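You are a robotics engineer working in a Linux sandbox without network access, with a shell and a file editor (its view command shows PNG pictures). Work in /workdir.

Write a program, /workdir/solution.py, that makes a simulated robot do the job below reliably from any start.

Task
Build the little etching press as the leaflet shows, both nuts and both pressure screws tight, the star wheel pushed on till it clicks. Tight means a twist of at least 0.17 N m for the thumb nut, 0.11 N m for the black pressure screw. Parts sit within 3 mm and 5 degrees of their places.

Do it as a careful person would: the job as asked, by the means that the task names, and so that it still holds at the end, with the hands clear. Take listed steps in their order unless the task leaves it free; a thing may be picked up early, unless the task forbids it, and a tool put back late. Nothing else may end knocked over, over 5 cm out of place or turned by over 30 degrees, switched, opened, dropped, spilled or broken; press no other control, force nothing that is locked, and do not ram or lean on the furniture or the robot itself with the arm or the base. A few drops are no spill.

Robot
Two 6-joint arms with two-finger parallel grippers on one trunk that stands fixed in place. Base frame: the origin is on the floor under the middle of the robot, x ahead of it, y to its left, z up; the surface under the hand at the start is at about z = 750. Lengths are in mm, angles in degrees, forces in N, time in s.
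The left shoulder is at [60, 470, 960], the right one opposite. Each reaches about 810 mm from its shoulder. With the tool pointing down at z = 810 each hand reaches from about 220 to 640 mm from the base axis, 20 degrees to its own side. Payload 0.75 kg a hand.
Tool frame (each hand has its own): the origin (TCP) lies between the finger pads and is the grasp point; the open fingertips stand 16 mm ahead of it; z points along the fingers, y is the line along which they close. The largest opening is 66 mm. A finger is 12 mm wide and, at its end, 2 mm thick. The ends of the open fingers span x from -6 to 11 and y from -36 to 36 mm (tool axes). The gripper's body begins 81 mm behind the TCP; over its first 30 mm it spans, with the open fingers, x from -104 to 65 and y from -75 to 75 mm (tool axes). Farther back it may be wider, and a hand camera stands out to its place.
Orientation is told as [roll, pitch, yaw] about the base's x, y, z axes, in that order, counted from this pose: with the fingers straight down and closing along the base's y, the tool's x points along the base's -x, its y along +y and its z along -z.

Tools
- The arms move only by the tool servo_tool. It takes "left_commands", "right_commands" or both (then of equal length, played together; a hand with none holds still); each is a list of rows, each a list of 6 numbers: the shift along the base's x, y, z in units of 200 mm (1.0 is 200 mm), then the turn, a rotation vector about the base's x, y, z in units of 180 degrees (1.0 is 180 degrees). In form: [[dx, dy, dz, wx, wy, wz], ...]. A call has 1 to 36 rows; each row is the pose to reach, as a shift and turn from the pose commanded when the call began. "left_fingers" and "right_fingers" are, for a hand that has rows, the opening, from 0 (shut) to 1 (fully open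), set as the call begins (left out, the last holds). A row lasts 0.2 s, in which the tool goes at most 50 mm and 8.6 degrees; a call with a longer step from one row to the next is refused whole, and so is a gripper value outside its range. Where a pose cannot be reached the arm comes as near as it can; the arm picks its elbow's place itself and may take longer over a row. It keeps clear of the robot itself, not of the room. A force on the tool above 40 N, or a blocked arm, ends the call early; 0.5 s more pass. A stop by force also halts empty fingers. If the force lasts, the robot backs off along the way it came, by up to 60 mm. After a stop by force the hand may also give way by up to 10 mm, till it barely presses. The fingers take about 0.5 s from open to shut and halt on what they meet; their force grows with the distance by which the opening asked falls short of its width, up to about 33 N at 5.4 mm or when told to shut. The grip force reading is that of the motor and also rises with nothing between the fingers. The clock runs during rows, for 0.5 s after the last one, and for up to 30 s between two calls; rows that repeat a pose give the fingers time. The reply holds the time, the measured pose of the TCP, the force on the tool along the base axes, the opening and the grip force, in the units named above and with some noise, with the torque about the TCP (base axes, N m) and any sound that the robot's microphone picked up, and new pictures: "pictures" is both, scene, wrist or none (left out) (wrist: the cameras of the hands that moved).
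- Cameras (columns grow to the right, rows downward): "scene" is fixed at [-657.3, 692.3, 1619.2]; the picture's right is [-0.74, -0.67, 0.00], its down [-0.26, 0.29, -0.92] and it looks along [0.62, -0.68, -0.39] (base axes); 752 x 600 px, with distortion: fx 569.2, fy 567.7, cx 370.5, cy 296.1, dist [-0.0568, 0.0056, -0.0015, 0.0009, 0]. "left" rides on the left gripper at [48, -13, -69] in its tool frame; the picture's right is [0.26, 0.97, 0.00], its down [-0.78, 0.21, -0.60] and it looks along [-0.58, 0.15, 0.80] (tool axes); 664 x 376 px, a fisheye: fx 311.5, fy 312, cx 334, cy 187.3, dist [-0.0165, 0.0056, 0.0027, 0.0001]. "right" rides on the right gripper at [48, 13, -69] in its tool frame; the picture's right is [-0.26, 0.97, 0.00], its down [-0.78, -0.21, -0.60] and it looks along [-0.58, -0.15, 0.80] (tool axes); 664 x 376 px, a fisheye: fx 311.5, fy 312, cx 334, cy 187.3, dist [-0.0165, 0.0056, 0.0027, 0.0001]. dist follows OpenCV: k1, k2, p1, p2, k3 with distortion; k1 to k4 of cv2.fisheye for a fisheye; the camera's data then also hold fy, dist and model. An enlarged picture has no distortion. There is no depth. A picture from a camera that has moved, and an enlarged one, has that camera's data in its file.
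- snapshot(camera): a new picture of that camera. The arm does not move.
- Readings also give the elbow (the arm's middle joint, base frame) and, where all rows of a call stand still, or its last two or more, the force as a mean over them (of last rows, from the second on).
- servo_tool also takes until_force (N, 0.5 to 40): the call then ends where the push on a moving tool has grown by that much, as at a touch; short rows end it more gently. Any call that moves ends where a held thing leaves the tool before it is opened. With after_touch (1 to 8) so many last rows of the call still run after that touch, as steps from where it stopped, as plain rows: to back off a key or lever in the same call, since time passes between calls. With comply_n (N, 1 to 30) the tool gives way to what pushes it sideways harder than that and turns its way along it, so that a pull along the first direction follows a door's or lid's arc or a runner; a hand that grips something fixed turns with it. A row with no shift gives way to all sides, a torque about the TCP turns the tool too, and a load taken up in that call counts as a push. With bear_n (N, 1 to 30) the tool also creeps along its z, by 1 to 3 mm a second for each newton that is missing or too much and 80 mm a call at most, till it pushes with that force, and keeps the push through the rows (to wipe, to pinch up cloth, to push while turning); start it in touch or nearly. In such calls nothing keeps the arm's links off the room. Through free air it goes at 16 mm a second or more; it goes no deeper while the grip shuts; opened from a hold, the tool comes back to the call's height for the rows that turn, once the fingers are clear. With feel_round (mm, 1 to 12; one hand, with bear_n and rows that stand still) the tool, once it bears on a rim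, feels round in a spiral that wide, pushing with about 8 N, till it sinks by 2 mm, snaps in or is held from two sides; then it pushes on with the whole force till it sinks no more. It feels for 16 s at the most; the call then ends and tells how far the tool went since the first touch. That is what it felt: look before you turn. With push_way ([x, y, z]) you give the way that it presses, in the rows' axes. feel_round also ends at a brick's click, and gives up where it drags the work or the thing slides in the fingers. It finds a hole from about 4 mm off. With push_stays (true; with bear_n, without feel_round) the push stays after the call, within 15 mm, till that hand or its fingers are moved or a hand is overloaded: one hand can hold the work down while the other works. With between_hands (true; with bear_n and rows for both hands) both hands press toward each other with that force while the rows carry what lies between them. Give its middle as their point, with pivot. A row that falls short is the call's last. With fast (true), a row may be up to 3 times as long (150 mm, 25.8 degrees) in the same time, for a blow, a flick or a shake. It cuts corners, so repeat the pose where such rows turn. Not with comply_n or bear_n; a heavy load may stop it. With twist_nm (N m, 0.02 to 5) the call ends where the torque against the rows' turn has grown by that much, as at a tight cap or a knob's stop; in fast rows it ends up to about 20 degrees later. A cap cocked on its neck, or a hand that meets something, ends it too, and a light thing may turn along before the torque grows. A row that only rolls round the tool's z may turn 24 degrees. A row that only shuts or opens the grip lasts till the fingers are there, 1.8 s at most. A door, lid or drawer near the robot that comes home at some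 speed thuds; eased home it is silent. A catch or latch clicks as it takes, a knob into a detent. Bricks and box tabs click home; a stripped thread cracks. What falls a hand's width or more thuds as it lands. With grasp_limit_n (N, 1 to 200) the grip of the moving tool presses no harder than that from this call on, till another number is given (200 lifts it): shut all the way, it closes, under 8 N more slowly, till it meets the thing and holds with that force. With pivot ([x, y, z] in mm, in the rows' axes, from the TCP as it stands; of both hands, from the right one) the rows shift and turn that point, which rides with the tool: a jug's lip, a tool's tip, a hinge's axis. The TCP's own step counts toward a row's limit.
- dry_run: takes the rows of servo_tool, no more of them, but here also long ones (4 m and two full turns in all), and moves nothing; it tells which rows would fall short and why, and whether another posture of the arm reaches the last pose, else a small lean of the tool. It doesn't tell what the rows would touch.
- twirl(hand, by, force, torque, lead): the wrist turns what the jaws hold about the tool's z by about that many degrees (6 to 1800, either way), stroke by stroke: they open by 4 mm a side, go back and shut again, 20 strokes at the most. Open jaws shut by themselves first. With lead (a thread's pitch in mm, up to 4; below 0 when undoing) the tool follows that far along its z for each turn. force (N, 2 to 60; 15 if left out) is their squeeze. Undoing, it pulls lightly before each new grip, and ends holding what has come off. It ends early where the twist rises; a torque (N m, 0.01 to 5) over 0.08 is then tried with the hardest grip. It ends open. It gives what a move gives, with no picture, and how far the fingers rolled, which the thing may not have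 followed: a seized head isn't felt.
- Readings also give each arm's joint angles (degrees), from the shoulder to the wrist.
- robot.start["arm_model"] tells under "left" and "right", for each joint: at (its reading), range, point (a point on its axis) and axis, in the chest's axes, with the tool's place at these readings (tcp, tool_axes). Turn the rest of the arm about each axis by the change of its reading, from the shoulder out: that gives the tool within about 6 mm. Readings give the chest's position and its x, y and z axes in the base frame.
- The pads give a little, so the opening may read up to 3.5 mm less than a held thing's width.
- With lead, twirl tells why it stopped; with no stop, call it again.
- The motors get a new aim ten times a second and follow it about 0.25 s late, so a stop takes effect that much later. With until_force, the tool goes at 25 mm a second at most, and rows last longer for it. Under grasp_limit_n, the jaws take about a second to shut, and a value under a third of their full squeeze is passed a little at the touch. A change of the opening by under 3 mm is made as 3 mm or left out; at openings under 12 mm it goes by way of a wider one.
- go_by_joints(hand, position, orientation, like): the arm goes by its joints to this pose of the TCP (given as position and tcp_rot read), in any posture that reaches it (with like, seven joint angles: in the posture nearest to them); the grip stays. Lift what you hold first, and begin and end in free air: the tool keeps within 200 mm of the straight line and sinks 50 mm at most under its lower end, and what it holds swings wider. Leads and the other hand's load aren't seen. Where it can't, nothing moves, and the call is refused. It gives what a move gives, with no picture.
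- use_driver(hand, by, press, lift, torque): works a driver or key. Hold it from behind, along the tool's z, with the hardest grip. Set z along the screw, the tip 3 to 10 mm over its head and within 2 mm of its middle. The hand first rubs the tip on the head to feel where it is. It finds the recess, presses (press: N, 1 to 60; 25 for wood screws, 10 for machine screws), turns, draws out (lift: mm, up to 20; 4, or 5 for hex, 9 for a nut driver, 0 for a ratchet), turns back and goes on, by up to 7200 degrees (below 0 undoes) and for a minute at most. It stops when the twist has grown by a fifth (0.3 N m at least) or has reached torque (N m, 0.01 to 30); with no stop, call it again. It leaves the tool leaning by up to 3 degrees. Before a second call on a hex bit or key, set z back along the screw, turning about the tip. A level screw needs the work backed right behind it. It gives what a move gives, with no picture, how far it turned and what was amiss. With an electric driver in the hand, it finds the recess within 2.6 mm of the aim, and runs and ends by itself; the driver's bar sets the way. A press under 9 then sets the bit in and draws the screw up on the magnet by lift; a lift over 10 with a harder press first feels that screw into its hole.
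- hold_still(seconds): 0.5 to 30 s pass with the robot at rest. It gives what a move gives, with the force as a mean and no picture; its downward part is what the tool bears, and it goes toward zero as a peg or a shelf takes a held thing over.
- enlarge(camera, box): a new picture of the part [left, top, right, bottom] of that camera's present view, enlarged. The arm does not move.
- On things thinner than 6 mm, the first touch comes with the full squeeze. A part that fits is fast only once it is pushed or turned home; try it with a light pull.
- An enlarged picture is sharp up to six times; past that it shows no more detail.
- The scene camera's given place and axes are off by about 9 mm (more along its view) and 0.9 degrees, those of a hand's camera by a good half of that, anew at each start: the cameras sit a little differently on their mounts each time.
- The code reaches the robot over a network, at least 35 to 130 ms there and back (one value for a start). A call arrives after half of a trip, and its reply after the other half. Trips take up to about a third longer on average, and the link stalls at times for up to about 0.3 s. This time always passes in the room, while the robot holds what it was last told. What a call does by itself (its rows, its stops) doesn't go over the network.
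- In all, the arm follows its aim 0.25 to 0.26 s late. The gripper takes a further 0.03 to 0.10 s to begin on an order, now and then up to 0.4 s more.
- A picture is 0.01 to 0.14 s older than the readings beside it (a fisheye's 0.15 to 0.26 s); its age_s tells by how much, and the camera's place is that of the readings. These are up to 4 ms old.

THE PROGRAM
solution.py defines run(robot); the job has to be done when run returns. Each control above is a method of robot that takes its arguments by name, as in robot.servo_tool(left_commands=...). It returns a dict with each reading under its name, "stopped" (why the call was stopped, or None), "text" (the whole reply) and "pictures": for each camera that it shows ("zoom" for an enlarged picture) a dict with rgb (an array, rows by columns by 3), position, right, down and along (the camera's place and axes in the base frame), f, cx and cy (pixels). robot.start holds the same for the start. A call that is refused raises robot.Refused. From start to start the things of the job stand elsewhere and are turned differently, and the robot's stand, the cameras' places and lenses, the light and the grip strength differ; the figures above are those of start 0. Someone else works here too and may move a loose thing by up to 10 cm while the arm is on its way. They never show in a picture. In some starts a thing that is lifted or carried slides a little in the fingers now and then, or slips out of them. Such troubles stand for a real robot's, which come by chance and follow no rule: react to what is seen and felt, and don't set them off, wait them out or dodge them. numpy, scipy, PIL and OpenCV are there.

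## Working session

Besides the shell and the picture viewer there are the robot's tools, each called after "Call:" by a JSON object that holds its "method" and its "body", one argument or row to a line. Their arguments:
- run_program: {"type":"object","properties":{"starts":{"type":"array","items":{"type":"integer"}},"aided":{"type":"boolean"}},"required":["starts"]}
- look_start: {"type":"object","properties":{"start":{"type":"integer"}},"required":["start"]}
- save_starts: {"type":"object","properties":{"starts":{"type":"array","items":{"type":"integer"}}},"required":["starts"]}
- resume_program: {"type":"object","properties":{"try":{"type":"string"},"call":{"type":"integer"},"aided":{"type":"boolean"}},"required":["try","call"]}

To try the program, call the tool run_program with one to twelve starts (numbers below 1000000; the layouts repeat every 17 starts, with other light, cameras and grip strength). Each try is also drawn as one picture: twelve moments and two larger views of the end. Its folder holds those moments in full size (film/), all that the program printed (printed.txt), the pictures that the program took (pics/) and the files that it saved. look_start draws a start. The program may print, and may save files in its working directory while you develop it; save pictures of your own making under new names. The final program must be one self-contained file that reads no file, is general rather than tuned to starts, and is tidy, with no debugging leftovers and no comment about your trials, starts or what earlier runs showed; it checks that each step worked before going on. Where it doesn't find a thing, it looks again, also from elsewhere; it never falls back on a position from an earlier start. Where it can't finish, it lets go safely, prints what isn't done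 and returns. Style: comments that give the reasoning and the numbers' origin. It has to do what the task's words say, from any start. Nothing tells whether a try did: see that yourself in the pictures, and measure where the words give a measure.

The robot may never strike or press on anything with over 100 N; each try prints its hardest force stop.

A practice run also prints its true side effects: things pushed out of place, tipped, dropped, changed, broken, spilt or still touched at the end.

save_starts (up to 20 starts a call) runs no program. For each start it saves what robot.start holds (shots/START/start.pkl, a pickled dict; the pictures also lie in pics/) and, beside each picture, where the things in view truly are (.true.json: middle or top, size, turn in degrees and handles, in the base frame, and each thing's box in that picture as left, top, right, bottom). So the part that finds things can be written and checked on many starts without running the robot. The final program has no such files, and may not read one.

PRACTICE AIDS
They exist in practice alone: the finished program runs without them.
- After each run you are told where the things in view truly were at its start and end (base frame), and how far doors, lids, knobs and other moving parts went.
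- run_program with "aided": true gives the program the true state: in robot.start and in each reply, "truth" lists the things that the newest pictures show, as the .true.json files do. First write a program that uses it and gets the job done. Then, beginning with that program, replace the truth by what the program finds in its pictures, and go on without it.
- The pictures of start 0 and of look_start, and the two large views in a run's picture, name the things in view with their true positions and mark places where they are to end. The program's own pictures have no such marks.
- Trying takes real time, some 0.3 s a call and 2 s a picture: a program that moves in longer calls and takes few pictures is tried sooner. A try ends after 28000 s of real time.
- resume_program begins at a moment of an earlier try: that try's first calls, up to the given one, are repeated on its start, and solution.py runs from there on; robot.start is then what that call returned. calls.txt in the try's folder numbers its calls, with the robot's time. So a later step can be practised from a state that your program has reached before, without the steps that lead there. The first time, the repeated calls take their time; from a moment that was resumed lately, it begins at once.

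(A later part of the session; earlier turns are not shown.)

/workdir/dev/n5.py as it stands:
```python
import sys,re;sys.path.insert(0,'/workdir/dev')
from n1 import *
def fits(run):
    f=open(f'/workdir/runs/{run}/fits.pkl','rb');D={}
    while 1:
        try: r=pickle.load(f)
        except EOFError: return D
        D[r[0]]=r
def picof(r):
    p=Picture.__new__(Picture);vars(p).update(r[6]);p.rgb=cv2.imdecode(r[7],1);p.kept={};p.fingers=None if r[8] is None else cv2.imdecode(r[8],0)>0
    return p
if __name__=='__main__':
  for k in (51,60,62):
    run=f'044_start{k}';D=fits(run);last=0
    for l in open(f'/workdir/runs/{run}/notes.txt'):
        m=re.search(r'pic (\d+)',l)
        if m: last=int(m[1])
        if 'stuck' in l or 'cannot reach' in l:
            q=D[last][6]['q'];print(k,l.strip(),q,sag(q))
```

```bash
cd /workdir; wc -l src/*; ls dev | head -80; cat dev/n9.py
```

```text
    11 src/05_dev.py
   189 src/10_geometry.py
   214 src/20_pictures.py
   231 src/30_models.py
   280 src/40_arm.py
   157 src/50_site.py
    84 src/55_bearings.py
   287 src/60_search.py
   148 src/70_plan.py
   323 src/80_handling.py
   129 src/85_threads.py
    99 src/87_star.py
   184 src/90_job.py
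  2336 total
__pycache__
build.py
c1.py
c2.py
core.py
devaid.py
dl.py
dv.py
ed.py
err7left.pkl
err7right.pkl
ex.py
f1.py
f2.py
g1.py
g2.py
g3.py
k1.pkl
k1.py
k2.pkl
k2.py
k3.py
kin.py
kin0.py
km.py
lib.py
lint.py
mos.py
n1.py
n2.py
n3.py
n4.py
n5.py
n6.py
n7.py
n8.py
n9.py
p1.py
p2.py
p3.py
p4.py
pl.pkl
pl1.py
pl2.py
pl3.py
pl4.py
pl5.py
pl6.py
pl7.py
plot.py
q1.py
s1.py
s2.py
s2b.py
s3.py
s4.py
sim.py
sim0.py
sim2.py
t1.py
t2.py
truth.py
v1.py
x_cal.py
x_fine.py
x_idle.py
x_job.py
x_noise.py
x_nut.py
x_play.py
x_reach.py
x_star.py
x_stiff.py
x_survey.py
x_watch.py
from n5 import *
import time
SH={k.name:k.shape for k in KINDS};SH.update(FRAME=FRAME,CAPPED=CAPPED)
np.set_printoptions(precision=1)
def go(run,only=None):
    D=fits(run);L=open(f'/workdir/runs/{run}/notes.txt').read().split('\n');stroke=False
    for i,l in enumerate(L):
        if 'STROKE' in l: stroke=True
        if 'SAVED' in l or 'take' in l: stroke=False
        m=re.search(r'(locate|inspect) thumb nut .*TRUE \[(.*?)\] yaw \S+ tilt (\d+)',l)
        if not m or stroke: continue
        t=np.array(m[2].split(),float);t=t+.5*np.sign(t)
        r=D[int(re.search(r'pic (\d+)',L[i+1])[1])];p=picof(r);bl=[(SH[s],T) for s,T in r[5]];s=NUT.shape
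        T0=r[4];f0=Fit(s,T0,p,[.2]*6,1,bl);t0=time.time()
        dd=[4,4,4,8,8,8];F=[]
        eye=at(inv(T0),p.camera[:3,3]);face=pose((14 if eye[2]>7 else 0)*Z)
        for h in range(0,360,60):
            for a in (12,26):
                T=T0@face@turn(at(turn(Z,h),X),a)@inv(face);F.append(Fit(s,T,p,dd,2,bl))
        F.append(f0)
        f=max(F,key=lambda f:f.evidence);f=polish(s,f,p,dd,bl,f.T)
        g=lambda f:'%.2f %3d %s tilt %2d'%(f.score,f.evidence,at(f.T,s.middle)-t,angle(f.T[:3,2],Z))
        print(run[-2:],r[0],m[1][:3],'true',m[3],'|',g(f0),'|',g(f),'view',int(angle(eye-7*Z,Z)),'%.1f'%(time.time()-t0))
for k in (75,84,81,79,77): go(f'047_start{k}')
```

```bash
cd /workdir; cat src/80_handling.py
```

```text
# ---------------------------------------------------------------------------------------------
# Taking and putting.
# ---------------------------------------------------------------------------------------------
def misfit(kind, T, goal):
    """How far the part at T is from the goal, in mm and degrees, whichever way round it lies."""
    turned = length(as_step(inv(goal @ kind.alike) @ T)[:, 3:]).min()
    if kind.round:
        turned = angle((goal @ kind.alike)[:, :3, 2], T[:3, 2]).min()
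    return length(at(T, kind.shape.middle) - at(goal, kind.shape.middle)), turned


def locate(bench, arm, part, doubt):
    """Looks at a lying part from where the hand is, and corrects its pose. False if it is not there."""
    kind = part.kind
    picture = arm.look(kind.shape, part.T)
    blockers = bench.blockers(part, picture.camera[:3, 3])
    doubts, starts = doubt * np.array([1, 1, 1, 1, 1, 1.5]), [(part.T, span) for span in (1, doubt, 2 * doubt)]
    if part.level:      # little of it shows, and a fit that is free to rise catches on the wrong edges
        part.T, doubts = levelled(part.T, part.level), [3, 10, .3, .1, .1, 2]
        starts = [(part.T @ pose(shift), 2) for shift in grid([-5, -2.5, 0, 2.5, 5], range(-12, 13, 4), [0])]
    fits = [Fit(kind.shape, T, picture, doubts, span, blockers, part.T) for T, span in starts]
    fits.append(polish(kind.shape, max(fits, key=lambda fit: fit.score), picture, doubts, blockers, part.T))
    if fits[-1].score < (.72 if kind in (SHORT, TALL) else .62) and doubt > 2 and not part.seated:
        again = bench.match(kind, part.middle(), picture, 15)
        fits += [again.fit] if again else []
    fit = max(fits, key=lambda fit: fit.score)
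    note('  locate', kind.name, [round(float(f.score), 2) for f in fits[-5:]], fit.weakest, fit.count, 'moved', as_step(inv(part.T) @ fit.T), 'at', at(fit.T, kind.shape.middle), truth(arm, kind, fit.T))  # DEV
    keep(picture, kind.shape, fit.T, 'locate', blockers, part.T)  # DEV
    if fit.score < kind.sure - .08 or fit.count < 30:
        return False
    part.T, part.fit = fit.T, fit
    return True


def unhidden(bench, part, eye):
    """The share of the part's edges that nothing hides from the eye."""
    P = at(part.T, part.kind.shape.sketch(at(inv(part.T), eye))[0])
    hidden = [shape.hides(at(inv(T), P), at(inv(T), eye)) for shape, T in bench.blockers(part, eye)]
    return 1 - np.any([np.zeros(len(P)), *hidden], 0).mean()


def view(bench, arm, part, tried=()):
    """Takes the hand to where it sees much of the part, away from the places already tried."""
    site = bench.site()
    q = views(bench.use(arm), site, part.middle(), np.array([110, 190]) + part.kind.shape.radius, 25)[:80]
    costs = [3 * any(length(eye - other) < 70 for other in tried) - 15 * unhidden(bench, part, eye)
             for eye in arm.camera(q)[:, :3, 3]]
    return travel_to_best(arm, site, q, np.array(costs))


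def find_again(bench, arm, part):
    """Locates a part from where the hand is, or else from two places that show more of it."""
    tried = []
    while not locate(bench, arm, part, 4 if tried else 2):
        tried.append(arm.camera()[:3, 3])
        if len(tried) > 2 or not view(bench, arm, part, tried):
            return False
    return True


def inspect(bench, arm):
    """Finds how the part sits in the hand. The pads centre it and square it; it may slide or swing between them."""
    part, shape = arm.held, arm.held.kind.shape
    if arm.width < part.width - 6:
        raise Trouble(f'the {part.kind.name} has left the hand')
    picture = arm.look(shape, arm.tool() @ part.grip)
    tool = arm.tool(picture.q)
    part.T = tool @ part.grip
    blockers, doubt, fits = bench.blockers(part, picture.camera[:3, 3]), [3, 1, 3, 2.5, 7, 2.5], []
    for slips in ([(0, 0, 0)], grid([-4, 0, 4], [-4, 0, 4], [-24, -12, 0, 12, 24])):
        for x, z, swing in slips:
            T = tool @ pose((x, 0, z + 10)) @ turn(Y, swing) @ pose(-10 * Z) @ part.grip
            fits += [Fit(shape, T, picture, doubt, span, blockers, axes=tool) for span in (.7, 2.5)]
        fit = max(fits, key=lambda fit: fit.score)
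        fit = polish(shape, fit, picture, doubt, blockers, fit.T, tool)
        fits.append(fit)
        if fit.score > part.kind.sure + .08:
            break
    note('  inspect', part.kind.name, len(fits), fit.score, fit.count, 'slid', as_step(inv(tool) @ fit.T @ inv(part.grip)), 'w', arm.width, 'at', at(fit.T, shape.middle), truth(arm, part.kind, fit.T))  # DEV
    keep(picture, shape, fit.T, 'inspect', blockers, part.T)  # DEV
    if fit.score < .4:
        raise Trouble(f'the {part.kind.name} cannot be made out in the hand')
    part.T, part.grip = fit.T, inv(tool) @ fit.T


def let_go(arm, width):
    """Opens a little and draws the hand back along its own axis."""
    arm.set_fingers(min(width + SPARE, OPEN))
    if arm.held:
        arm.held.grip = None
    arm.held, arm.load, arm.bias = None, 0., arm.bias * .5
    arm.glide(arm.tool() @ pose(-BACK * Z), rest=4, learn=0)


def shut_at(arm, T, width):
    """Brings the fingertips to within 2 mm of their place, if a few tries do, and shuts them on a thing."""
    for tries in range(6):
        arm.glide(T, 4, learn=.4 if tries < 2 else .2)
        miss = length(at(arm.tool(), FINGERTIP) - at(T, FINGERTIP))
        note('  at', as_step(inv(T) @ arm.tool()))  # DEV
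        if miss < 2 + .3 * tries:
            break
    if miss > 4.5:
        let_go(arm, arm.opening - SPARE)
        raise Trouble('the fingers do not get to their place')
    arm.set_fingers(0)
    arm.opening = width
    note('  shut', arm.width, width, arm.reply[arm.name + '_grasp_force'], as_step(inv(T) @ arm.tool()))  # DEV
    if not -5 < arm.width - width < 2.5:
        let_go(arm, max(width, arm.width))
        raise Trouble('the fingers have not shut squarely on the part')


def grasp(bench, arm, part, grip, width):
    """Comes to the part along the tool's axis, looking twice on the way, and shuts the fingers on it."""
    kind, site, planned = part.kind, bench.site(), part.T
    bench.use(arm).set_fingers(min(width + SPARE, OPEN), grasp_limit_n=kind.squeeze)

    def short_of(back):
        return part.T @ grip @ pose(-back * Z)

    for back in (2 * BACK, BACK):
        line = arm.joints(np.array([short_of(b) for b in (BACK, back)]))
        if reachable(line).all() and np.ptp(line, axis=0).max() < 70 and site.clears(arm, line, False).all() \
                and travel(arm, site, line[-1], [arm.joints(short_of(0))]):
            break
    else:
        raise Trouble(f'there is no way to the {kind.name}')
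    for back, doubt in ((20, 4), (7, 1.5)):
        if not locate(bench, arm, part, doubt):
            if not find_again(bench, arm, part):
                bench.lose(part)
            raise Trouble(f'the {kind.name} is not where it was')
        if length(as_step(inv(planned @ grip) @ part.T @ grip)) > 14:
            raise Trouble(f'the {kind.name} lies otherwise than was planned for')
        arm.glide(short_of(back), 8, rest=4)
        note('  near', back, as_step(inv(short_of(back)) @ arm.tool()))  # DEV
    shut_at(arm, short_of(0), width)
    if part.untouched and kind.raised:
        bench.fixtures.append((kind.stand, part.T))
    slid = as_step(inv(arm.tool()) @ part.T @ grip) * [1, 0, 1, 0, 1, 0]      # the pads take out the rest
    part.grip, part.width, part.untouched, arm.held = step(slid) @ inv(grip), width, False, part


def take(bench, arm, part, grip, width):
    grasp(bench, arm, part, grip, width)
    arm.load, part.seated, part.level = part.kind.weight, False, None
    for rise in (min(part.entry + 14, 30), part.entry - 16):     # the first is too short to lift the frame with it
        if rise > 0:
            lifted = pose(rise * Z) @ arm.tool()
            arm.glide(lifted, rest=4)
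            note('  lifted', rise, (lifted - arm.tool())[:3, 3])  # DEV
            if (lifted - arm.tool())[2, 3] > 17:
                arm.load = 0.
                arm.glide(arm.tool(), learn=0)
                let_go(arm, width)
                raise Trouble(f'the {part.kind.name} is stuck')
    inspect(bench, arm)


def line_up(bench, arm, plan):
    """Brings the held part before its place. Gives the places, the part's goal and its entry there."""
    part = arm.held
    for _ in range(4):
        places, i, tool = plan.putting(arm)
        bench.trying = arm, tool
        goal = tool @ part.grip
        if not travel(arm, plan.site, arm.joints(pose(places.out[i]) @ tool)):
            raise Trouble(f'there is no way to bring the {part.kind.name}')
        inspect(bench, arm)
        if places.home is not None:
            before = bench.frame
            if not bench.track_frame(arm):
                continue
            places, goal = places.on(bench.frame @ inv(before)), bench.frame @ inv(before) @ goal
        if length(as_step(inv(tool) @ goal @ inv(part.grip))) < 4:
            return places, goal, length(places.out[i]) - 14
    raise Trouble(f'the {part.kind.name} keeps sliding in the fingers')


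def gap(arm, goal, way):
    """How far the held part still has to go along the way."""
    middle = arm.held.kind.shape.middle
    return (at(arm.tool() @ arm.held.grip, middle) - at(goal, middle)) @ way


def feel_round(arm, goal, out, way):
    """With the part resting on a rim, aims it `out` mm from its goal and winds it round that line, by
    up to 2.5 mm and 1.2 degrees. The soft joints make the push a few newtons."""
    phase = np.linspace(0, 1, 32)
    size, u = np.minimum(1, np.minimum(1.5 * phase, 8 * (1 - phase))), unit(np.cross(way, Y))
    shifts = 2.5 * size[:, None] * at(turn(way, 1080 * phase), u)
    places = pose(goal[:3, 3] + out * way + shifts) @ turn(way, 1.2 * size * np.sin(47 * phase)) @ pose(R=goal[:3, :3])
    arm.trace(places @ inv(arm.held.grip), learn=0)


def bring(arm, goal, out, way, learn=0., **options):
    """Moves the held part to `out` mm from its goal."""
    arm.glide(pose(out * way) @ goal @ inv(arm.held.grip), 5, learn=learn, **options)
    note('    in', out, at(arm.tool() @ arm.held.grip, arm.held.kind.shape.middle) - at(goal, arm.held.kind.shape.middle) - out * way, as_step(arm.tool() @ arm.held.grip @ inv(goal))[3:], np.array(arm.reply[arm.name + '_wrist_force']))  # DEV


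def astray(arm, goal, way):
    """By how many mm and degrees the held part is off the line to its goal."""
    T, middle = arm.tool() @ arm.held.grip, arm.held.kind.shape.middle
    return length(np.cross(at(T, middle) - at(goal, middle), way)), length(as_step(inv(goal) @ T)[3:])


def come_near(arm, goal, entry, way):
    """The joints' play leaves each move a little off, so the part nears the mouth in short moves that
    take out what the last one missed."""
    for n, out in enumerate((9, 6, 3.5, 3.5, 3.5, 3.5, 3.5)):
        bring(arm, goal, entry + out, way, .5 if n < 3 else .3)
        if n > 1 and np.less(astray(arm, goal, way), (1.3 + .15 * n, 1.2)).all():
            return
    if not np.less(astray(arm, goal, way), (3, 2)).all():
        raise Trouble(f'the {arm.held.kind.name} cannot be lined up')


def settle(arm, goal):
    """For a part that nothing guides: each move misses by a millimetre or two, so it moves till one does not."""
    for within in np.linspace(.7, 1.4, 14):
        miss = as_step(inv(goal) @ arm.tool() @ arm.held.grip)
        if length(miss[:2]) < within and abs(miss[5]) < within + .2:
            break
        bring(arm, goal, 0, Z, .25)


def insert(arm, goal, entry, way, leeway):
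    """Moves the held part along the way, to within leeway of its goal."""
    come_near(arm, goal, entry, way)
    for out in [*np.arange(entry - 7, 4, -22), .3]:
        bring(arm, goal, out, way, .3 * (1 < out < entry - 20))
        for lead in (1, 3):
            if gap(arm, goal, way) > out + min(leeway, 2.5):
                bring(arm, goal, out - lead, way)
        for _ in range(2):
            if gap(arm, goal, way) > out + leeway:
                feel_round(arm, goal, gap(arm, goal, way) - 6, way)
                note('    felt round', gap(arm, goal, way))  # DEV
                bring(arm, goal, out - 1, way)
        if gap(arm, goal, way) > out + leeway:
            raise Trouble(f'the {arm.held.kind.name} does not go in')


def put(bench, arm, places, goal, entry):
    """Puts the held part down there. True if that is its seat and it is seen to sit there."""
    part = arm.held
    leeway = 7 if places.home is None else min(4, entry - 2)
    try:
        insert(arm, goal, entry, places.way, leeway)
        inspect(bench, arm)
        if gap(arm, goal, places.way) > leeway + 1.5:
            raise Trouble(f'the {part.kind.name} has slid in the fingers instead of going in')
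        if part.kind is FELT:
            settle(arm, goal)
    except Trouble:
        bring(arm, goal, entry + 14, places.way, rest=4)
        raise
    let_go(arm, part.width)
    part.T, part.entry = goal, entry
    if places.home is not None:
        alike, home = places.home @ part.kind.alike, inv(bench.frame) @ places.home
        part.T, part.seated = alike[length(as_step(inv(alike) @ goal)[:, 3:]).argmin()], True
        part.entry += goal[2, 3] - part.T[2, 3]
        bench.track_frame(arm)
    if not find_again(bench, arm, part):
        part.seated = False
        bench.lose(part)
        raise Trouble(f'the {part.kind.name} is not where it was put')
    if part.seated:
        note('  seated', *misfit(part.kind, part.T, bench.frame @ home))  # DEV
        part.seated = np.less(misfit(part.kind, part.T, bench.frame @ home), places.within).all()
    return part.seated


def recover(bench):
    """After trouble: notes what has left a hand."""
    for arm in bench.arms:
        if arm.held:
            arm.call('hold_still', seconds=.5)
            if arm.width < arm.held.width - 6:
                arm.held.T = arm.tool() @ arm.held.grip
                bench.lose(arm.held)
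                bench.tumbled.add(arm.held.kind)
                arm.held, arm.load = None, 0.
                arm.set_fingers(20)
    if bench.trying:
        bench.failures.append(bench.trying)
    bench.trying = None


def install(bench, kind, seats, shelves=(), finish=put, part=None, tries=20):
    """Gets a part of that kind into one of the seats, by as many moves and tries as it takes. Once it
    has begun with a part it keeps to that one, which may be in the seat's way. Without seats, the given
    part is only put aside."""
    for _ in range(tries):
        if not seats and part not in bench.parts:
            break
        try:
            arm = next((arm for arm in bench.arms if arm.held), None)
            keep_to = part in bench.parts and not (seats and part.untouched)
            parts = [arm.held] if arm else [part] if keep_to else bench.loose(kind)
            plans = [Plan(bench, part, seats, shelves) for part in parts]
            plan, part = plans[0], parts[0]
            if not arm:
                (cost, arm, grip, width), plan = min(((p.taking(), p) for p in plans), key=lambda pair: pair[0][0])
                part = plan.part
                if not np.isfinite(cost):
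                    bench.lose(part)
                    raise Trouble(f'no grip gets the {kind.name} to its seat')
                bench.trying = arm, part.T @ grip
                note('take', arm.name, kind.name, 'lean', angle((part.T @ grip)[:3, 2], -Z), 't', arm.reply['t'])  # DEV
                take(bench, arm, part, grip, width)
            places, goal, entry = line_up(bench, arm, plan)
            if (put if places.home is None else finish)(bench, arm, places, goal, entry) or not seats:
                return part
        except Trouble as trouble:
            note('TROUBLE', trouble)  # DEV
            recover(bench)
    raise Trouble(f'the {kind.name} is not in place')
```

```bash
cd /workdir; cat src/20_pictures.py src/60_search.py
```

```text
# ---------------------------------------------------------------------------------------------
# Pictures, and fitting a model's edges to them.
# ---------------------------------------------------------------------------------------------
class Picture:
    """A hand camera's picture. Whoever takes it adds q (the joints) and camera (its pose)."""

    def __init__(self, data):
        self.rgb = np.asarray(data['rgb'])
        self.size = np.array(self.rgb.shape[1::-1])
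        self.f = np.array([data['f'], data.get('fy', data['f'])])
        self.centre = np.array([data['cx'], data['cy']]) - .5       # pixel middles lie at halves
        self.bend = np.r_[data['dist'][3::-1], 1] if data.get('model') == 'fisheye' else None
        U, _, Vt = np.linalg.svd(np.c_[data['right'], data['down'], data['along']])
        self.told = pose(data['position'], U @ Vt)
        self.q = self.camera = self.fingers = None
        self.cast, self.kept = np.ones(3), {}

    def project(self, P):
        """Pixels of points given in the camera's axes."""
        if self.bend is None:
            return self.centre + self.f * P[..., :2] / np.maximum(P[..., 2:], 1e-3)
        r = np.maximum(length(P[..., :2]), 1e-9)
        a = np.minimum(np.arctan2(r, P[..., 2]), 1.5)
        return self.centre + self.f * P[..., :2] * (a * np.polyval(self.bend, a * a) / r)[..., None]

    def rays(self, uv):
        m = (np.asarray(uv, float) - self.centre) / self.f
        if self.bend is None:
            return unit(np.concatenate([m, np.ones_like(m[..., :1])], -1))
        a = d = np.maximum(length(m), 1e-9)[..., None]
        for _ in range(6):
            a = d / np.polyval(self.bend, a * a)
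        return np.concatenate([m / d * np.sin(a), np.cos(a)], -1)

    def pixels(self, P):
        return self.project(at(inv(self.camera), P))

    def on_plane(self, uv, z):
        """Where the pixels' rays meet the level z."""
        eye, rays = self.camera[:3, 3], self.rays(uv) @ self.camera[:3, :3].T
        return eye + rays * ((z - eye[2]) / np.minimum(rays[..., 2], -.05))[..., None]

    def shows(self, uv, margin=4):
        """Which pixels lie in the picture and are not behind the hand's own fingers."""
        inside = (uv > margin).all(-1) & (uv < self.size - 1 - margin).all(-1)
        if self.fingers is None:
            return inside
        return inside & ~self.sample(self.fingers, uv)

    def sample(self, layer, uv):
        u, v = np.moveaxis(np.clip(uv + .5, 0, self.size - 1).astype(int), -1, 0)
        return layer[v, u]

    def blurred(self, scale):
        if scale not in self.kept:
            self.kept[scale] = cv2.GaussianBlur(self.rgb.astype(np.float32), (0, 0), .6 * scale)
        return self.kept[scale]

    def colour(self, name):
        """A mask of the pixels of that colour, with the camera's cast taken out. The table has hue 33
        at saturation 0.4, the bushes 30 at 0.45, brass 41 to 45 at 0.65."""
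        if name not in self.kept:
            hue, saturation, value = cv2.split(cv2.cvtColor(self.blurred(1) / np.float32(255 * self.cast),
                                                            cv2.COLOR_RGB2HSV))
            bright = np.percentile(value[::4, ::4], 80)
            lit = value > .12 * bright
            mask = {'green': lambda: (abs(hue - 150) < 40) & (saturation > .2) & lit,
                    'red': lambda: (abs(hue - 182) > 164) & (saturation > .45) & lit,
                    'brass': lambda: (abs(hue - 49) < 13) & (saturation > .5) & lit,
                    'wood': lambda: (abs(hue - 28) < 9) & (saturation > .33) & lit,
                    'black': lambda: (value < .45 * bright) & ((saturation < .3) | ~lit),
                    'pale': lambda: saturation < .3}[name]()
            self.kept[name] = mask if self.fingers is None else mask & ~self.fingers
        return self.kept[name]

    def edge_maps(self, scale):
        """For eight directions, how clear an edge of that direction lies within a pixel; the picture
        is shrunk by scale. Edges across the direction count against it, so that clutter scores low."""
        if ('edges', scale) not in self.kept:
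            small = cv2.resize(self.rgb, None, fx=1 / scale, fy=1 / scale, interpolation=cv2.INTER_AREA)
            small = cv2.GaussianBlur(small.astype(np.float32), (0, 0), .6)
            gx, gy = (cv2.Sobel(small, -1, *order, scale=1 / 8) for order in ((1, 0), (0, 1)))
            xx, yy, xy = (gx * gx).sum(2), (gy * gy).sum(2), (gx * gy).sum(2)
            contrast = (xx + yy) / (small.mean(2) + 25) ** 2
            strength = contrast / (contrast + .05 ** 2)
            twice = np.arctan2(2 * xy, xx - yy)
            if self.fingers is not None:
                strength *= cv2.resize(self.fingers.astype(np.uint8), small.shape[1::-1]) == 0
            maps = np.array([cv2.dilate(strength * np.maximum(np.cos(twice - k * np.pi / 4), 0) ** 3,
                                        np.ones((3, 3))) for k in range(8)])
            self.kept['edges', scale] = (maps - .3 * np.roll(maps, 4, 0)).astype(np.float16)
        return self.kept['edges', scale]

    def edges_across(self, uv, normal, reach):
        """Where the picture has edges along each normal within reach pixels, and how clear (0 to 1)."""
        scale = max(1, int(reach / 8))
        n = int(np.ceil(reach / scale)) + 3
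        d, along = np.arange(-n, n + 1) * scale, normal[:, ::-1] * [1, -1]
        profile = 0
        for t in (-3, -1.5, 0, 1.5, 3):
            m = (uv[:, None] + t * scale ** .5 * along[:, None] + d[:, None] * normal[:, None]).astype(np.float32)
            profile += cv2.remap(self.blurred(scale), m[..., 0], m[..., 1], cv2.INTER_LINEAR,
                                 borderMode=cv2.BORDER_REPLICATE) / 5
        slope = length(gaussian_filter1d(profile, .8, axis=1, order=1))
        a, b, c = slope[:, 2:-4], slope[:, 3:-3], slope[:, 4:-2]
        peak = (b > a) & (b >= c)
        where = d[3:-3] + scale * np.where(peak, .5 * (a - c) / np.minimum(a - 2 * b + c, -1e-9), 0)
        contrast = (b / (profile[:, 3:-3].mean(2) + 25)) ** 2
        return where, np.where(peak, contrast / (contrast + .03 ** 2), 0)


NUDGES = step(np.eye(6) * .01)


def seen_edges(shape, T, picture, blockers=()):
    """The model's edge points that the picture should show, their pixels and the edges' normals there."""
    Tc = inv(picture.camera) @ T
    P, D = shape.edges(inv(Tc)[:3, 3])
    uv = picture.project(at(Tc, P))
    along = picture.project(at(Tc, P + D)) - uv
    seen = picture.shows(uv) & (length(along) > .25 * picture.f[0] / length(at(Tc, P)))
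    for other, place in blockers:
        if seen.any():
            seen[seen] = ~other.hides(at(inv(place) @ T, P[seen]), at(inv(place), picture.camera[:3, 3]))
    return P[seen], uv[seen], unit(along[seen])[:, ::-1] * [1, -1]


class Fit:
    """The pose T near the given one at which the model's edges lie on those of the picture.

    doubt holds the standard deviations of the expected pose (shift of its middle, turn), along `axes`.
    The search begins `span` mm to both sides of each edge and narrows to 3 pixels. score is the mean
    clearness of the edges found within about a pixel: over 0.5 for the right thing, about 0.3 for
    anything else. evidence also counts their length, to choose between models; weakest is the score
    of the side that shows least."""

    def __init__(self, shape, T, picture, doubt, span, blockers=(), expected=None, axes=SAME):
        self.T, self.score, self.count, self.evidence, self.weakest = T, 0, 0, 0, 0
        self.points, self.scores = np.zeros((0, 3)), np.zeros(0)
        expected = T if expected is None else expected
        R = (inv(axes) @ expected)[:3, :3]
        A = np.block([[R, R @ np.cross(np.eye(3), np.radians(shape.middle)).T], [0 * R, R]]) / np.c_[doubt]
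        self.weight = prior = A.T @ A
        per_mm = picture.f[0] / length(at(T, shape.middle) - picture.camera[:3, 3])
        near = np.hypot(1.2, shape.rough * per_mm)
        widest = np.clip(span * per_mm / near, 3.3, 40)
        for reach in near * np.geomspace(widest, 2.5, int(np.log(widest / 2.5) / .4) + 2):
            P, uv, normal = seen_edges(shape, self.T, picture, blockers)
            if not len(P):
                return
            J = ((picture.project(at(inv(picture.camera) @ self.T @ NUDGES, P)) - uv) * normal).sum(2).T / .01
            where, clear = picture.edges_across(uv, normal, reach)
            off, x, i = as_step(inv(expected) @ self.T), np.zeros(6), np.arange(len(J))
            for spread in reach * np.array([.7, .6, .5, .42, .35, .3, .3]):
                pull = clear * np.exp(-.5 * ((where - (J @ x)[:, None]) / spread) ** 2)
                best = pull.argmax(1)
                weighted = J.T * pull[i, best] / (2 * spread) ** 2
                self.weight = prior + weighted @ J
                x = np.linalg.solve(self.weight, weighted @ where[i, best] - prior @ off)
            self.T = self.T @ step(x)
        scores = (clear * np.exp(-.5 * ((where - (J @ x)[:, None]) / near) ** 2)).max(1)
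        self.points, self.scores, self.score, self.count = P, scores, scores.mean(), len(J)
        self.evidence = (self.score - .3) * self.count * shape.pitch
        out = normal * np.sign(((uv - uv.mean(0)) * normal).sum(1))[:, None]
        sides = circle(0, 1, 12)[0][:, :2] @ out.T > .87
        self.weakest = min((scores[side].mean() for side in sides if side.mean() > .06), default=0)

    def beyond(self, direction, distance, least):
        """The score of the edges that lie farther along that direction of the model, where the picture
        should show at least so many of their points."""
        scores = self.scores[self.points @ direction > distance]
        return scores.sum() / max(len(scores), least)


def polish(shape, fit, picture, doubt, blockers=(), expected=None, axes=SAME):
    """Bevels give a part parallel edges a millimetre apart, and a fit may catch on the wrong ones. So it
    is shaken, most along the line of sight, and begun anew until that no longer helps."""
    random, idle, middle = np.random.default_rng(0), 0, pose(shape.middle)
    while idle < (3 if fit.score > .8 else 12):
        shake = random.normal(size=7)
        sight = unit(at(fit.T, shape.middle) - picture.camera[:3, 3])
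        T = pose(2 * shake[6] * sight) @ fit.T @ middle @ step(shake[:6] * np.repeat([.7, 45 / shape.radius], 3)) @ inv(middle)
        other = Fit(shape, T, picture, doubt, 2 + idle % 2, blockers, expected, axes)
        idle = 0 if other.score > fit.score + .01 else idle + 1
        fit = max(fit, other, key=lambda fit: fit.score)
    return fit


def slide(shape, poses, picture, within):
    """Slides the sketch of each pose over the picture by up to `within` mm. Gives the best scores and
    the poses, shifted on their level to where they score so, best first."""
    Tc = inv(picture.camera) @ poses
    middle = at(Tc, shape.middle)
    per_mm = picture.f[0] / np.median(length(middle))
    scale = max(1, int(round(shape.radius * per_mm / 24)))
    maps = picture.edge_maps(scale)
    P, D = map(np.array, zip(*[shape.sketch(eye) for eye in inv(Tc)[:, :3, 3]]))
    uv = picture.project(at(Tc, P))
    along = picture.project(at(Tc, P + D)) - uv
    direction = np.round(np.arctan2(-along[..., 0], along[..., 1]) * 8 / np.pi).astype(int) % 8
    n = int(within * per_mm / scale / 2) + 1
    shifts = 2 * (np.indices((2 * n + 1, 2 * n + 1)).reshape(2, -1).T - n)
    spots = np.round((uv + .5) / scale - .5).astype(np.int32)
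    scores, best = [], []
    for k, (u, v) in zip(direction, np.swapaxes(spots, 1, 2)):
        score = maps[k, np.clip(v + shifts[:, 1:], 0, maps.shape[1] - 1),
                     np.clip(u + shifts[:, :1], 0, maps.shape[2] - 1)].mean(1, dtype=np.float32)
        scores.append(score.max())
        best.append(shifts[score.argmax()])
    middles, order = at(poses, shape.middle), np.argsort(scores)[::-1]
    found = picture.on_plane(picture.project(middle) + scale * np.array(best), middles[:, 2])
    return np.array(scores)[order], (pose(found - middles) @ poses)[order]


# ---------------------------------------------------------------------------------------------
# Finding the loose parts and keeping track of them.
# ---------------------------------------------------------------------------------------------
class Part:
    def __init__(self, kind, T, fit=None):
        self.kind, self.T, self.fit = kind, T, fit
        self.grip = self.width = None       # while it is held: its pose in the tool's axes, its width there
        self.untouched, self.seated, self.clicked = True, False, False
        self.entry = 12.                    # how far it has to be lifted to be free
        self.level = None                   # the height of the bed or felt, once it is seen to lie in the press

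    def middle(self):
        return at(self.T, self.kind.shape.middle)

    def covers(self, P, grow=3):
        return self.kind.shape.holds(at(inv(self.T), np.atleast_2d(P)), grow)

    def meets(self, other):
        inner = at(other.T, .8 * other.kind.shape.corners + .2 * other.kind.shape.middle)
        return self.covers(inner, 0).mean() > .1 or self.covers(other.middle(), 0)[0]


def convincing(kind, fit, picture):
    """Whether the fit is the part. Glare can hide its colour, so a very clear outline does without."""
    uv = picture.pixels(at(fit.T, kind.tinted))
    uv = uv[picture.shows(uv)]
    tinted = len(uv) and picture.sample(picture.colour(kind.colour), uv).mean() > .5
    return fit.score > (kind.sure if tinted else max(kind.sure, .72)) and fit.weakest > .28


def in_view(shape, T, picture, blockers=()):
    """The share of the shape's edges that the picture shows."""
    P = at(T, shape.sketch(at(inv(T), picture.camera[:3, 3]))[0])
    seen = picture.shows(picture.pixels(P))
    for other, place in blockers:
        seen &= ~other.hides(at(inv(place), P), at(inv(place), picture.camera[:3, 3]))
    return seen.mean()


def on_table(P):
    """Where a part could lie: the table ends 35 mm before the board, and the leaflet stands behind it."""
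    x, y = P[..., 0], abs(P[..., 1])
    return (x > BOARD[0] - 35) & (x < np.where(y > 215, 320, 143)) & (y < REACH - 40)


def guesses(kind, spot, picture, within, tumbled=False):
    """The likeliest poses of such a part near the spot, with their scores, best first. One that has
    tumbled may be propped up on anything."""
    flat = kind.lying(7.5 if kind.shape.radius > 40 and not tumbled else 15)
    around = np.array(grid([-1, 1], [-1, 1], [0]))
    levels = ground(spot + around * min(kind.shape.radius + 4, 45))
    poses = [pose(z * Z) @ flat for z in {*levels, *(levels + kind.raised * (levels == BOARD_TOP))}]
    if np.ptp(levels) and not kind.raised:      # it may lean on the board's edge, one end on the table
        leaning = turn(np.cross(levels @ around, Z), np.degrees(np.arctan(np.c_[[2.5, 4.5, 6.5]] / kind.shape.radius * 1.4)))
        poses += list(pose((TABLE_TOP + 5) * Z) @ leaning @ flat)
    for heading in range(0, 360, 45) if tumbled else ():
        tilted = np.vstack(turn(at(turn(Z, heading), X), np.c_[[13, 27]]) @ flat)
        lift = ground(spot) - at(tilted, kind.shape.corners)[..., 2].min(1)
        poses.append(pose(np.outer(lift, Z) - at(tilted, kind.shape.middle) * [1, 1, 0]) @ tilted)
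    return slide(kind.shape, pose(spot * [1, 1, 0]) @ np.vstack(poses), picture, within)


def fit_lying(kind, T, picture, span, blockers=(), thorough=False, tumbled=False):
    """Fits a part that lies on something. Near the board's edge it may be well tilted."""
    at_edge = np.ptp(ground(at(T, kind.shape.corners * 1.2))) > 0 and not kind.raised
    rise, tilt = (6, 10) if tumbled else (3, 8) if at_edge else (1, 4) if kind is SCREW else (1, 1)
    doubt = [10, 10, rise, tilt, tilt, 10]
    fit = Fit(kind.shape, T, picture, doubt, span, blockers)
    return polish(kind.shape, fit, picture, doubt, blockers, T) if thorough and fit.score > .4 else fit


def big_roller(fit, picture, blockers):
    """Which big roller a fit of the lower one shows. The two differ only in 21 mm of shaft, so that is
    looked for at each end: it scores over 0.45 where it is, else about 0.05. None if an end is hidden."""
    ends = [Fit(UPPER.shape, fit.T @ R, picture, [.5] * 6, 1, blockers) for R in (SAME, UPSIDE_DOWN)]
    longer = max(ends, key=lambda end: end.beyond(-Z, 49, 30))
    if longer.beyond(-Z, 49, 30) > .3:
        return Part(UPPER, longer.T, longer)
    return Part(LOWER, fit.T, fit) if all((end.points[:, 2] < -49).sum() > 30 for end in ends) else None


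def seeds(picture, kinds, tumbled):
    """Spots worth a closer look, each with the kinds that could lie there."""
    eye, found = picture.camera[:3, 3], []
    for colour in {kind.colour for kind in kinds} - {'pale'} | ({'black'} if STAR in kinds else set()):
        mask = cv2.morphologyEx(picture.colour(colour).astype(np.uint8), cv2.MORPH_CLOSE, np.ones((3, 3)))
        _, _, stats, centres = cv2.connectedComponentsWithStats(cv2.morphologyEx(mask, cv2.MORPH_OPEN, np.ones((4, 4))))
        spots = picture.on_plane(centres[1:], 5)
        for spot, area in zip(spots, stats[1:, 4] * (length(spots - eye) / picture.f[0]) ** 2):
            rivals = [k for k in KINDS if ('black' if k is STAR else k.colour) == colour      # the star by its hub
                      and 60 < area < 3 * k.shape.radius ** 2 + 300 and (k is not BUSH or ground(spot) == BOARD_TOP)]
            if set(rivals) & set(kinds) and on_table(spot) and length(spot - eye) < 450:
                if any(k in tumbled or guesses(k, spot, picture, 16 + k.shape.radius / 4)[0][0] > .3 for k in rivals):
                    found.append((spot, rivals))
    # Steel and felt have no colour to go by, so their outlines are tried all over the picture.
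    pale = [k for k in KINDS if k.colour == 'pale']
    cells = np.array(grid(range(-220, 320, 60), range(-660, 680, 60), [10.]))
    cells = cells[picture.shows(picture.pixels(cells), 20) & (length(cells - eye) < 430) & on_table(cells)]
    for kind in [k for k in pale if k in kinds]:
        hits = [slide(kind.shape, pose(cell * [1, 1, 0]) @ kind.lying(7.5), picture, 36) for cell in cells]
        for _, poses in sorted(hits, key=lambda hit: -hit[0][0])[:kind.count + 2]:
            tilt = 10 if kind in tumbled else 1
            fit = Fit(kind.shape, poses[0], picture, [10, 10, 6, tilt, tilt, 10], 7)
            if fit.score > kind.sure - .1 * (kind in tumbled) and on_table(at(fit.T, .8 * kind.shape.corners)).all():
                found.append((at(fit.T, kind.shape.middle), pale))
    return sorted(found, key=lambda seed: length(seed[0] - eye))


class Bench:
    """The two arms, and all that is known to stand before them."""

    def __init__(self, robot):
        self.arms = [Arm(robot, 'left'), Arm(robot, 'right')]
        self.parts, self.frame = [], SAME
        self.fixtures = [(LEAFLET, SAME), (walls(REACH), SAME)]
        self.failures = []      # (arm, tool pose) of tries that went wrong, so that the next try differs
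        self.trying, self.lost_at = None, np.zeros(3)
        self.tumbled = set()    # kinds of which one has fallen

    def solids(self, without=None):
        return [(FRAME, self.frame)] + [(p.kind.shape, p.T) for p in self.parts if p is not without and p.grip is None]

    def site(self, without=None, also=()):
        stands = [(p.kind.stand, p.T) for p in self.parts if p.kind.raised and p.untouched]
        return Site([*self.solids(without), *self.fixtures, *stands, *also])

    def blockers(self, part, eye):
        """The solids that may hide some of the part from the eye."""
        shape = part.kind.shape
        sight = between(part.middle(), eye, 15)
        return [(other, T) for other, T in self.solids(part)
                if length(sight - at(T, other.middle)).min() < other.radius + shape.radius]

    def of(self, kind):
        """The known parts of that kind, the surest first."""
        return sorted((p for p in self.parts if p.kind is kind), key=lambda p: -p.fit.score - p.seated)

    def missing(self):
        return [k for k in KINDS if len(self.of(k)) < k.count]

    def use(self, arm):
        """Takes the other arm out of this one's way."""
        for other in self.arms:
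            if other is not arm:
                park(other, self.site())
        return arm

    def get_bearings(self):
        """Until the frame is found, the hands stay over anything that could stand on the table, and
        hardly farther out than the shoulders."""
        unknown = Site([(Shape([box(-499, 399, -849, 849, 0, 140)], pitch=900), SAME), (walls(520), SAME)])
        left, right = self.arms
        park(left, unknown)
        for arm in (right, left):
            find_frame(arm, unknown)
            calibrate(arm, self.site())
            park(arm, self.site())
        a, b = (at(arm.told_foot, arm.errors[:3]) for arm in self.arms)
        base = pose((a + b) / 2) @ turn(Z, np.degrees(np.arctan2(b[0] - a[0], a[1] - b[1]))) \
            @ pose(-(left.shoulder + right.shoulder)[:3, 3] / 2)
        self.fixtures.append((PLATFORM, base))
        note('base', as_step(base))  # DEV

    def move_frame(self, T):
        T = levelled(T, 0)
        for part in self.parts:
            if part.seated:
                part.T = T @ inv(self.frame) @ part.T
        self.frame = T

    def track_frame(self, arm, insist=False):
        """The frame stands loose, and a few newtons make it creep. This looks where it is now, if it is
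        in view; where it is not as expected, from farther off. True if the hand has stayed where it was."""
        shape = CAPPED if any(p.seated and p.kind is CROSSHEAD for p in self.parts) else FRAME
        for tries in range(4):
            picture = arm.zoom(at(self.frame, FRAME.middle), 180) if tries else arm.snapshot()
            built = [(p.kind.shape, p.T) for p in self.parts if p.seated and p.kind is not CROSSHEAD]
            if arm.held:
                built.append((arm.held.kind.shape, arm.tool(picture.q) @ arm.held.grip))
            starts = [(self.frame, span) for span in (1.5, 5)]
            if tries:
                starts += [(T, 5) for T in slide(shape, self.frame @ turn(Z, np.arange(-30, 31, 3)), picture, 110)[1][:6]]
            fits = [Fit(shape, T, picture, [span, span, .3, .1, .1, span], span, built) for T, span in starts]
            fit = max(fits, key=lambda fit: fit.score)
            note('  track', [round(float(f.score), 2) for f in fits], fit.count, as_step(fit.T), truth(arm, Kind('frame', 1, FRAME, '', [], [], []), fit.T))  # DEV
            keep(picture, shape, fit.T, 'track', built, self.frame)  # DEV
            if fit.score > .5 and fit.count > 150:
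                self.move_frame(fit.T)
                return tries == 0
            if fits[0].count < 250 and not (insist or tries):
                return True
            site = self.site()
            q = views(arm, site, at(self.frame, FRAME.middle), (280, 380), 40, 1000)
            travel_to_best(arm, site, q, 3 * (effort(q, arm.q) < 1))
        raise Trouble('the press frame cannot be made out')

    def match(self, kind, spot, picture, within):
        """The part of that kind that the picture shows near the spot, if it does."""
        model, tumbled = LOWER if kind is UPPER else kind, kind in self.tumbled
        scores, poses = guesses(model, spot, picture, within, tumbled)
        frame, starts = [(FRAME, self.frame)] if length(spot) < 260 else [], []
        for T in poses[scores > .28]:       # the best few for each side that may be up
            if len(starts) < 12 and sum(T[2, :3] @ other[2, :3] > .99 for other in starts) < (4 if len(starts) < 6 else 2):
                starts.append(T)
        fits = sorted((fit_lying(model, T, picture, 4, frame, False, tumbled) for T in starts), key=lambda fit: -fit.evidence)
        for fit in fits[:1] + [fit for fit in fits if fit.T[2, :3] @ fits[0].T[2, :3] < .8][:1]:
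            fits.append(fit_lying(model, fit.T, picture, 1, frame, True, tumbled))
        fits = [fit for fit in fits if convincing(model, fit, picture) and in_view(model.shape, fit.T, picture, frame) > .8
                and (fit.score > .64 or not tumbled)]
        best = max(fits, key=lambda fit: fit.evidence, default=None)
        part = best and (big_roller(best, picture, frame) if model is LOWER else Part(kind, best.T, best))
        return part if part and part.kind is kind else None

    def adopt(self, part, picture):
        """Notes the part, unless something known explains that place in the picture as well."""
        known = [p for p in self.parts if p.grip is None and (p.meets(part) or part.meets(p))]
        if any(p.seated or fit_lying(p.kind, p.T, picture, 3).evidence > .97 * part.fit.evidence for p in known):
            return
        note('  adopt', part.kind.name, part.middle(), part.fit.score, int(part.fit.evidence), [p.kind.name for p in known])  # DEV
        self.parts = [p for p in self.parts if p not in known] + [part]

    def identify(self, arm, spot, rivals):
        """Has a closer look at the spot and notes the parts that explain it best."""
        picture = arm.zoom(spot, max(k.shape.radius for k in rivals) + 22)
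        found = [self.match(kind, spot, picture, 16 + kind.shape.radius / 4) for kind in rivals]
        note('identify', spot, [(k.name[:5], p and (round(float(p.fit.score), 2), int(p.fit.evidence))) for k, p in zip(rivals, found)])  # DEV
        for part in sorted(filter(None, found), key=lambda p: -p.fit.evidence):
            self.adopt(part, picture)

    def scan(self, arm, picture, kinds):
        """Looks through a picture for parts of these kinds that are not yet known."""
        done = []
        for spot, rivals in seeds(picture, kinds, self.tumbled):
            sight = between(spot - 15 * unit(picture.camera[:3, 3] - spot), spot + 45 * unit(picture.camera[:3, 3] - spot), 3)
            known = [p for p in self.parts if p.grip is None and p.covers(sight).any()
                     and (p.seated or p.fit.score > .58 and len(self.of(p.kind)) <= p.kind.count)]
            if not (any(p.kind in rivals or p.kind.shape.radius > 40 for p in known) or FRAME.holds(at(inv(self.frame), sight), 2).any()
                    or any(length(spot - s) < 15 and r == rivals for s, r in done)):
                done.append((spot, rivals))
                self.identify(arm, spot, rivals)

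    def look_over(self, arm, spot, kinds):
        """Searches the table round the spot from high enough to pass over anything unknown."""
        site = self.site()
        q = views(self.use(arm), site, spot, (260, 320), 45, 2000)
        q = q[at(arm.tool(q), np.vstack([arm.skin, FINGERTIP]))[..., 2].min(1) > 140]
        if travel_to_best(arm, site, q, angle(arm.camera(q)[:, :3, 2], -Z) / 8):
            self.scan(arm, arm.snapshot(), kinds)

    def nearest_arm(self, spot):
        return min(self.arms, key=lambda arm: length(spot - arm.told_foot[:3, 3]))

    def survey(self):
        """Each hand looks over its side of the table; while something is missing, also between those
        looks and farther out."""
        for k, y in enumerate(range(480, -481, -160)):
            for x in (-180, 50)[::(-1) ** k]:
                self.look_over(self.nearest_arm(np.array([x, y, 0])), np.array([x, y, 0.]), KINDS)
        self.search(lambda: [k for k in self.missing() if k is not BUSH], self.arms[1].tool()[:3, 3])
        self.parts = [p for k in KINDS for n, p in enumerate(self.of(k)) if n < k.count or p.fit.score > k.sure + .1]

    def search(self, wanted, near):
        """Looks from ever new places, beginning near that point, until no kind is wanted any more."""
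        spots = np.array(grid([-200, -70, 60, 200], range(-560, 561, 160), [0.]))
        spots = list(np.vstack([near * [1, 1, 0], spots[on_table(spots)]]))
        while wanted() and spots:
            near = spots.pop(np.argmin(length(np.array(spots) - near)))
            self.look_over(self.nearest_arm(near), near, wanted())

    def lose(self, part):
        if not part.seated and part in self.parts:
            self.parts.remove(part)
            self.lost_at = part.middle()

    def loose(self, kind):
        """The parts of that kind that are yet to be built in, the surest ones if too many were seen.
        It searches for them first if need be."""
        for _ in range(3):
            self.search(lambda: [kind] if kind in self.missing() else [], self.lost_at)
            if kind in self.missing():
                self.tumbled.add(kind)
        parts = [p for p in self.of(kind)[:kind.count] if not p.seated]
        if not parts:
            raise Hopeless(f'the {kind.name} is nowhere to be seen')
        return parts
```

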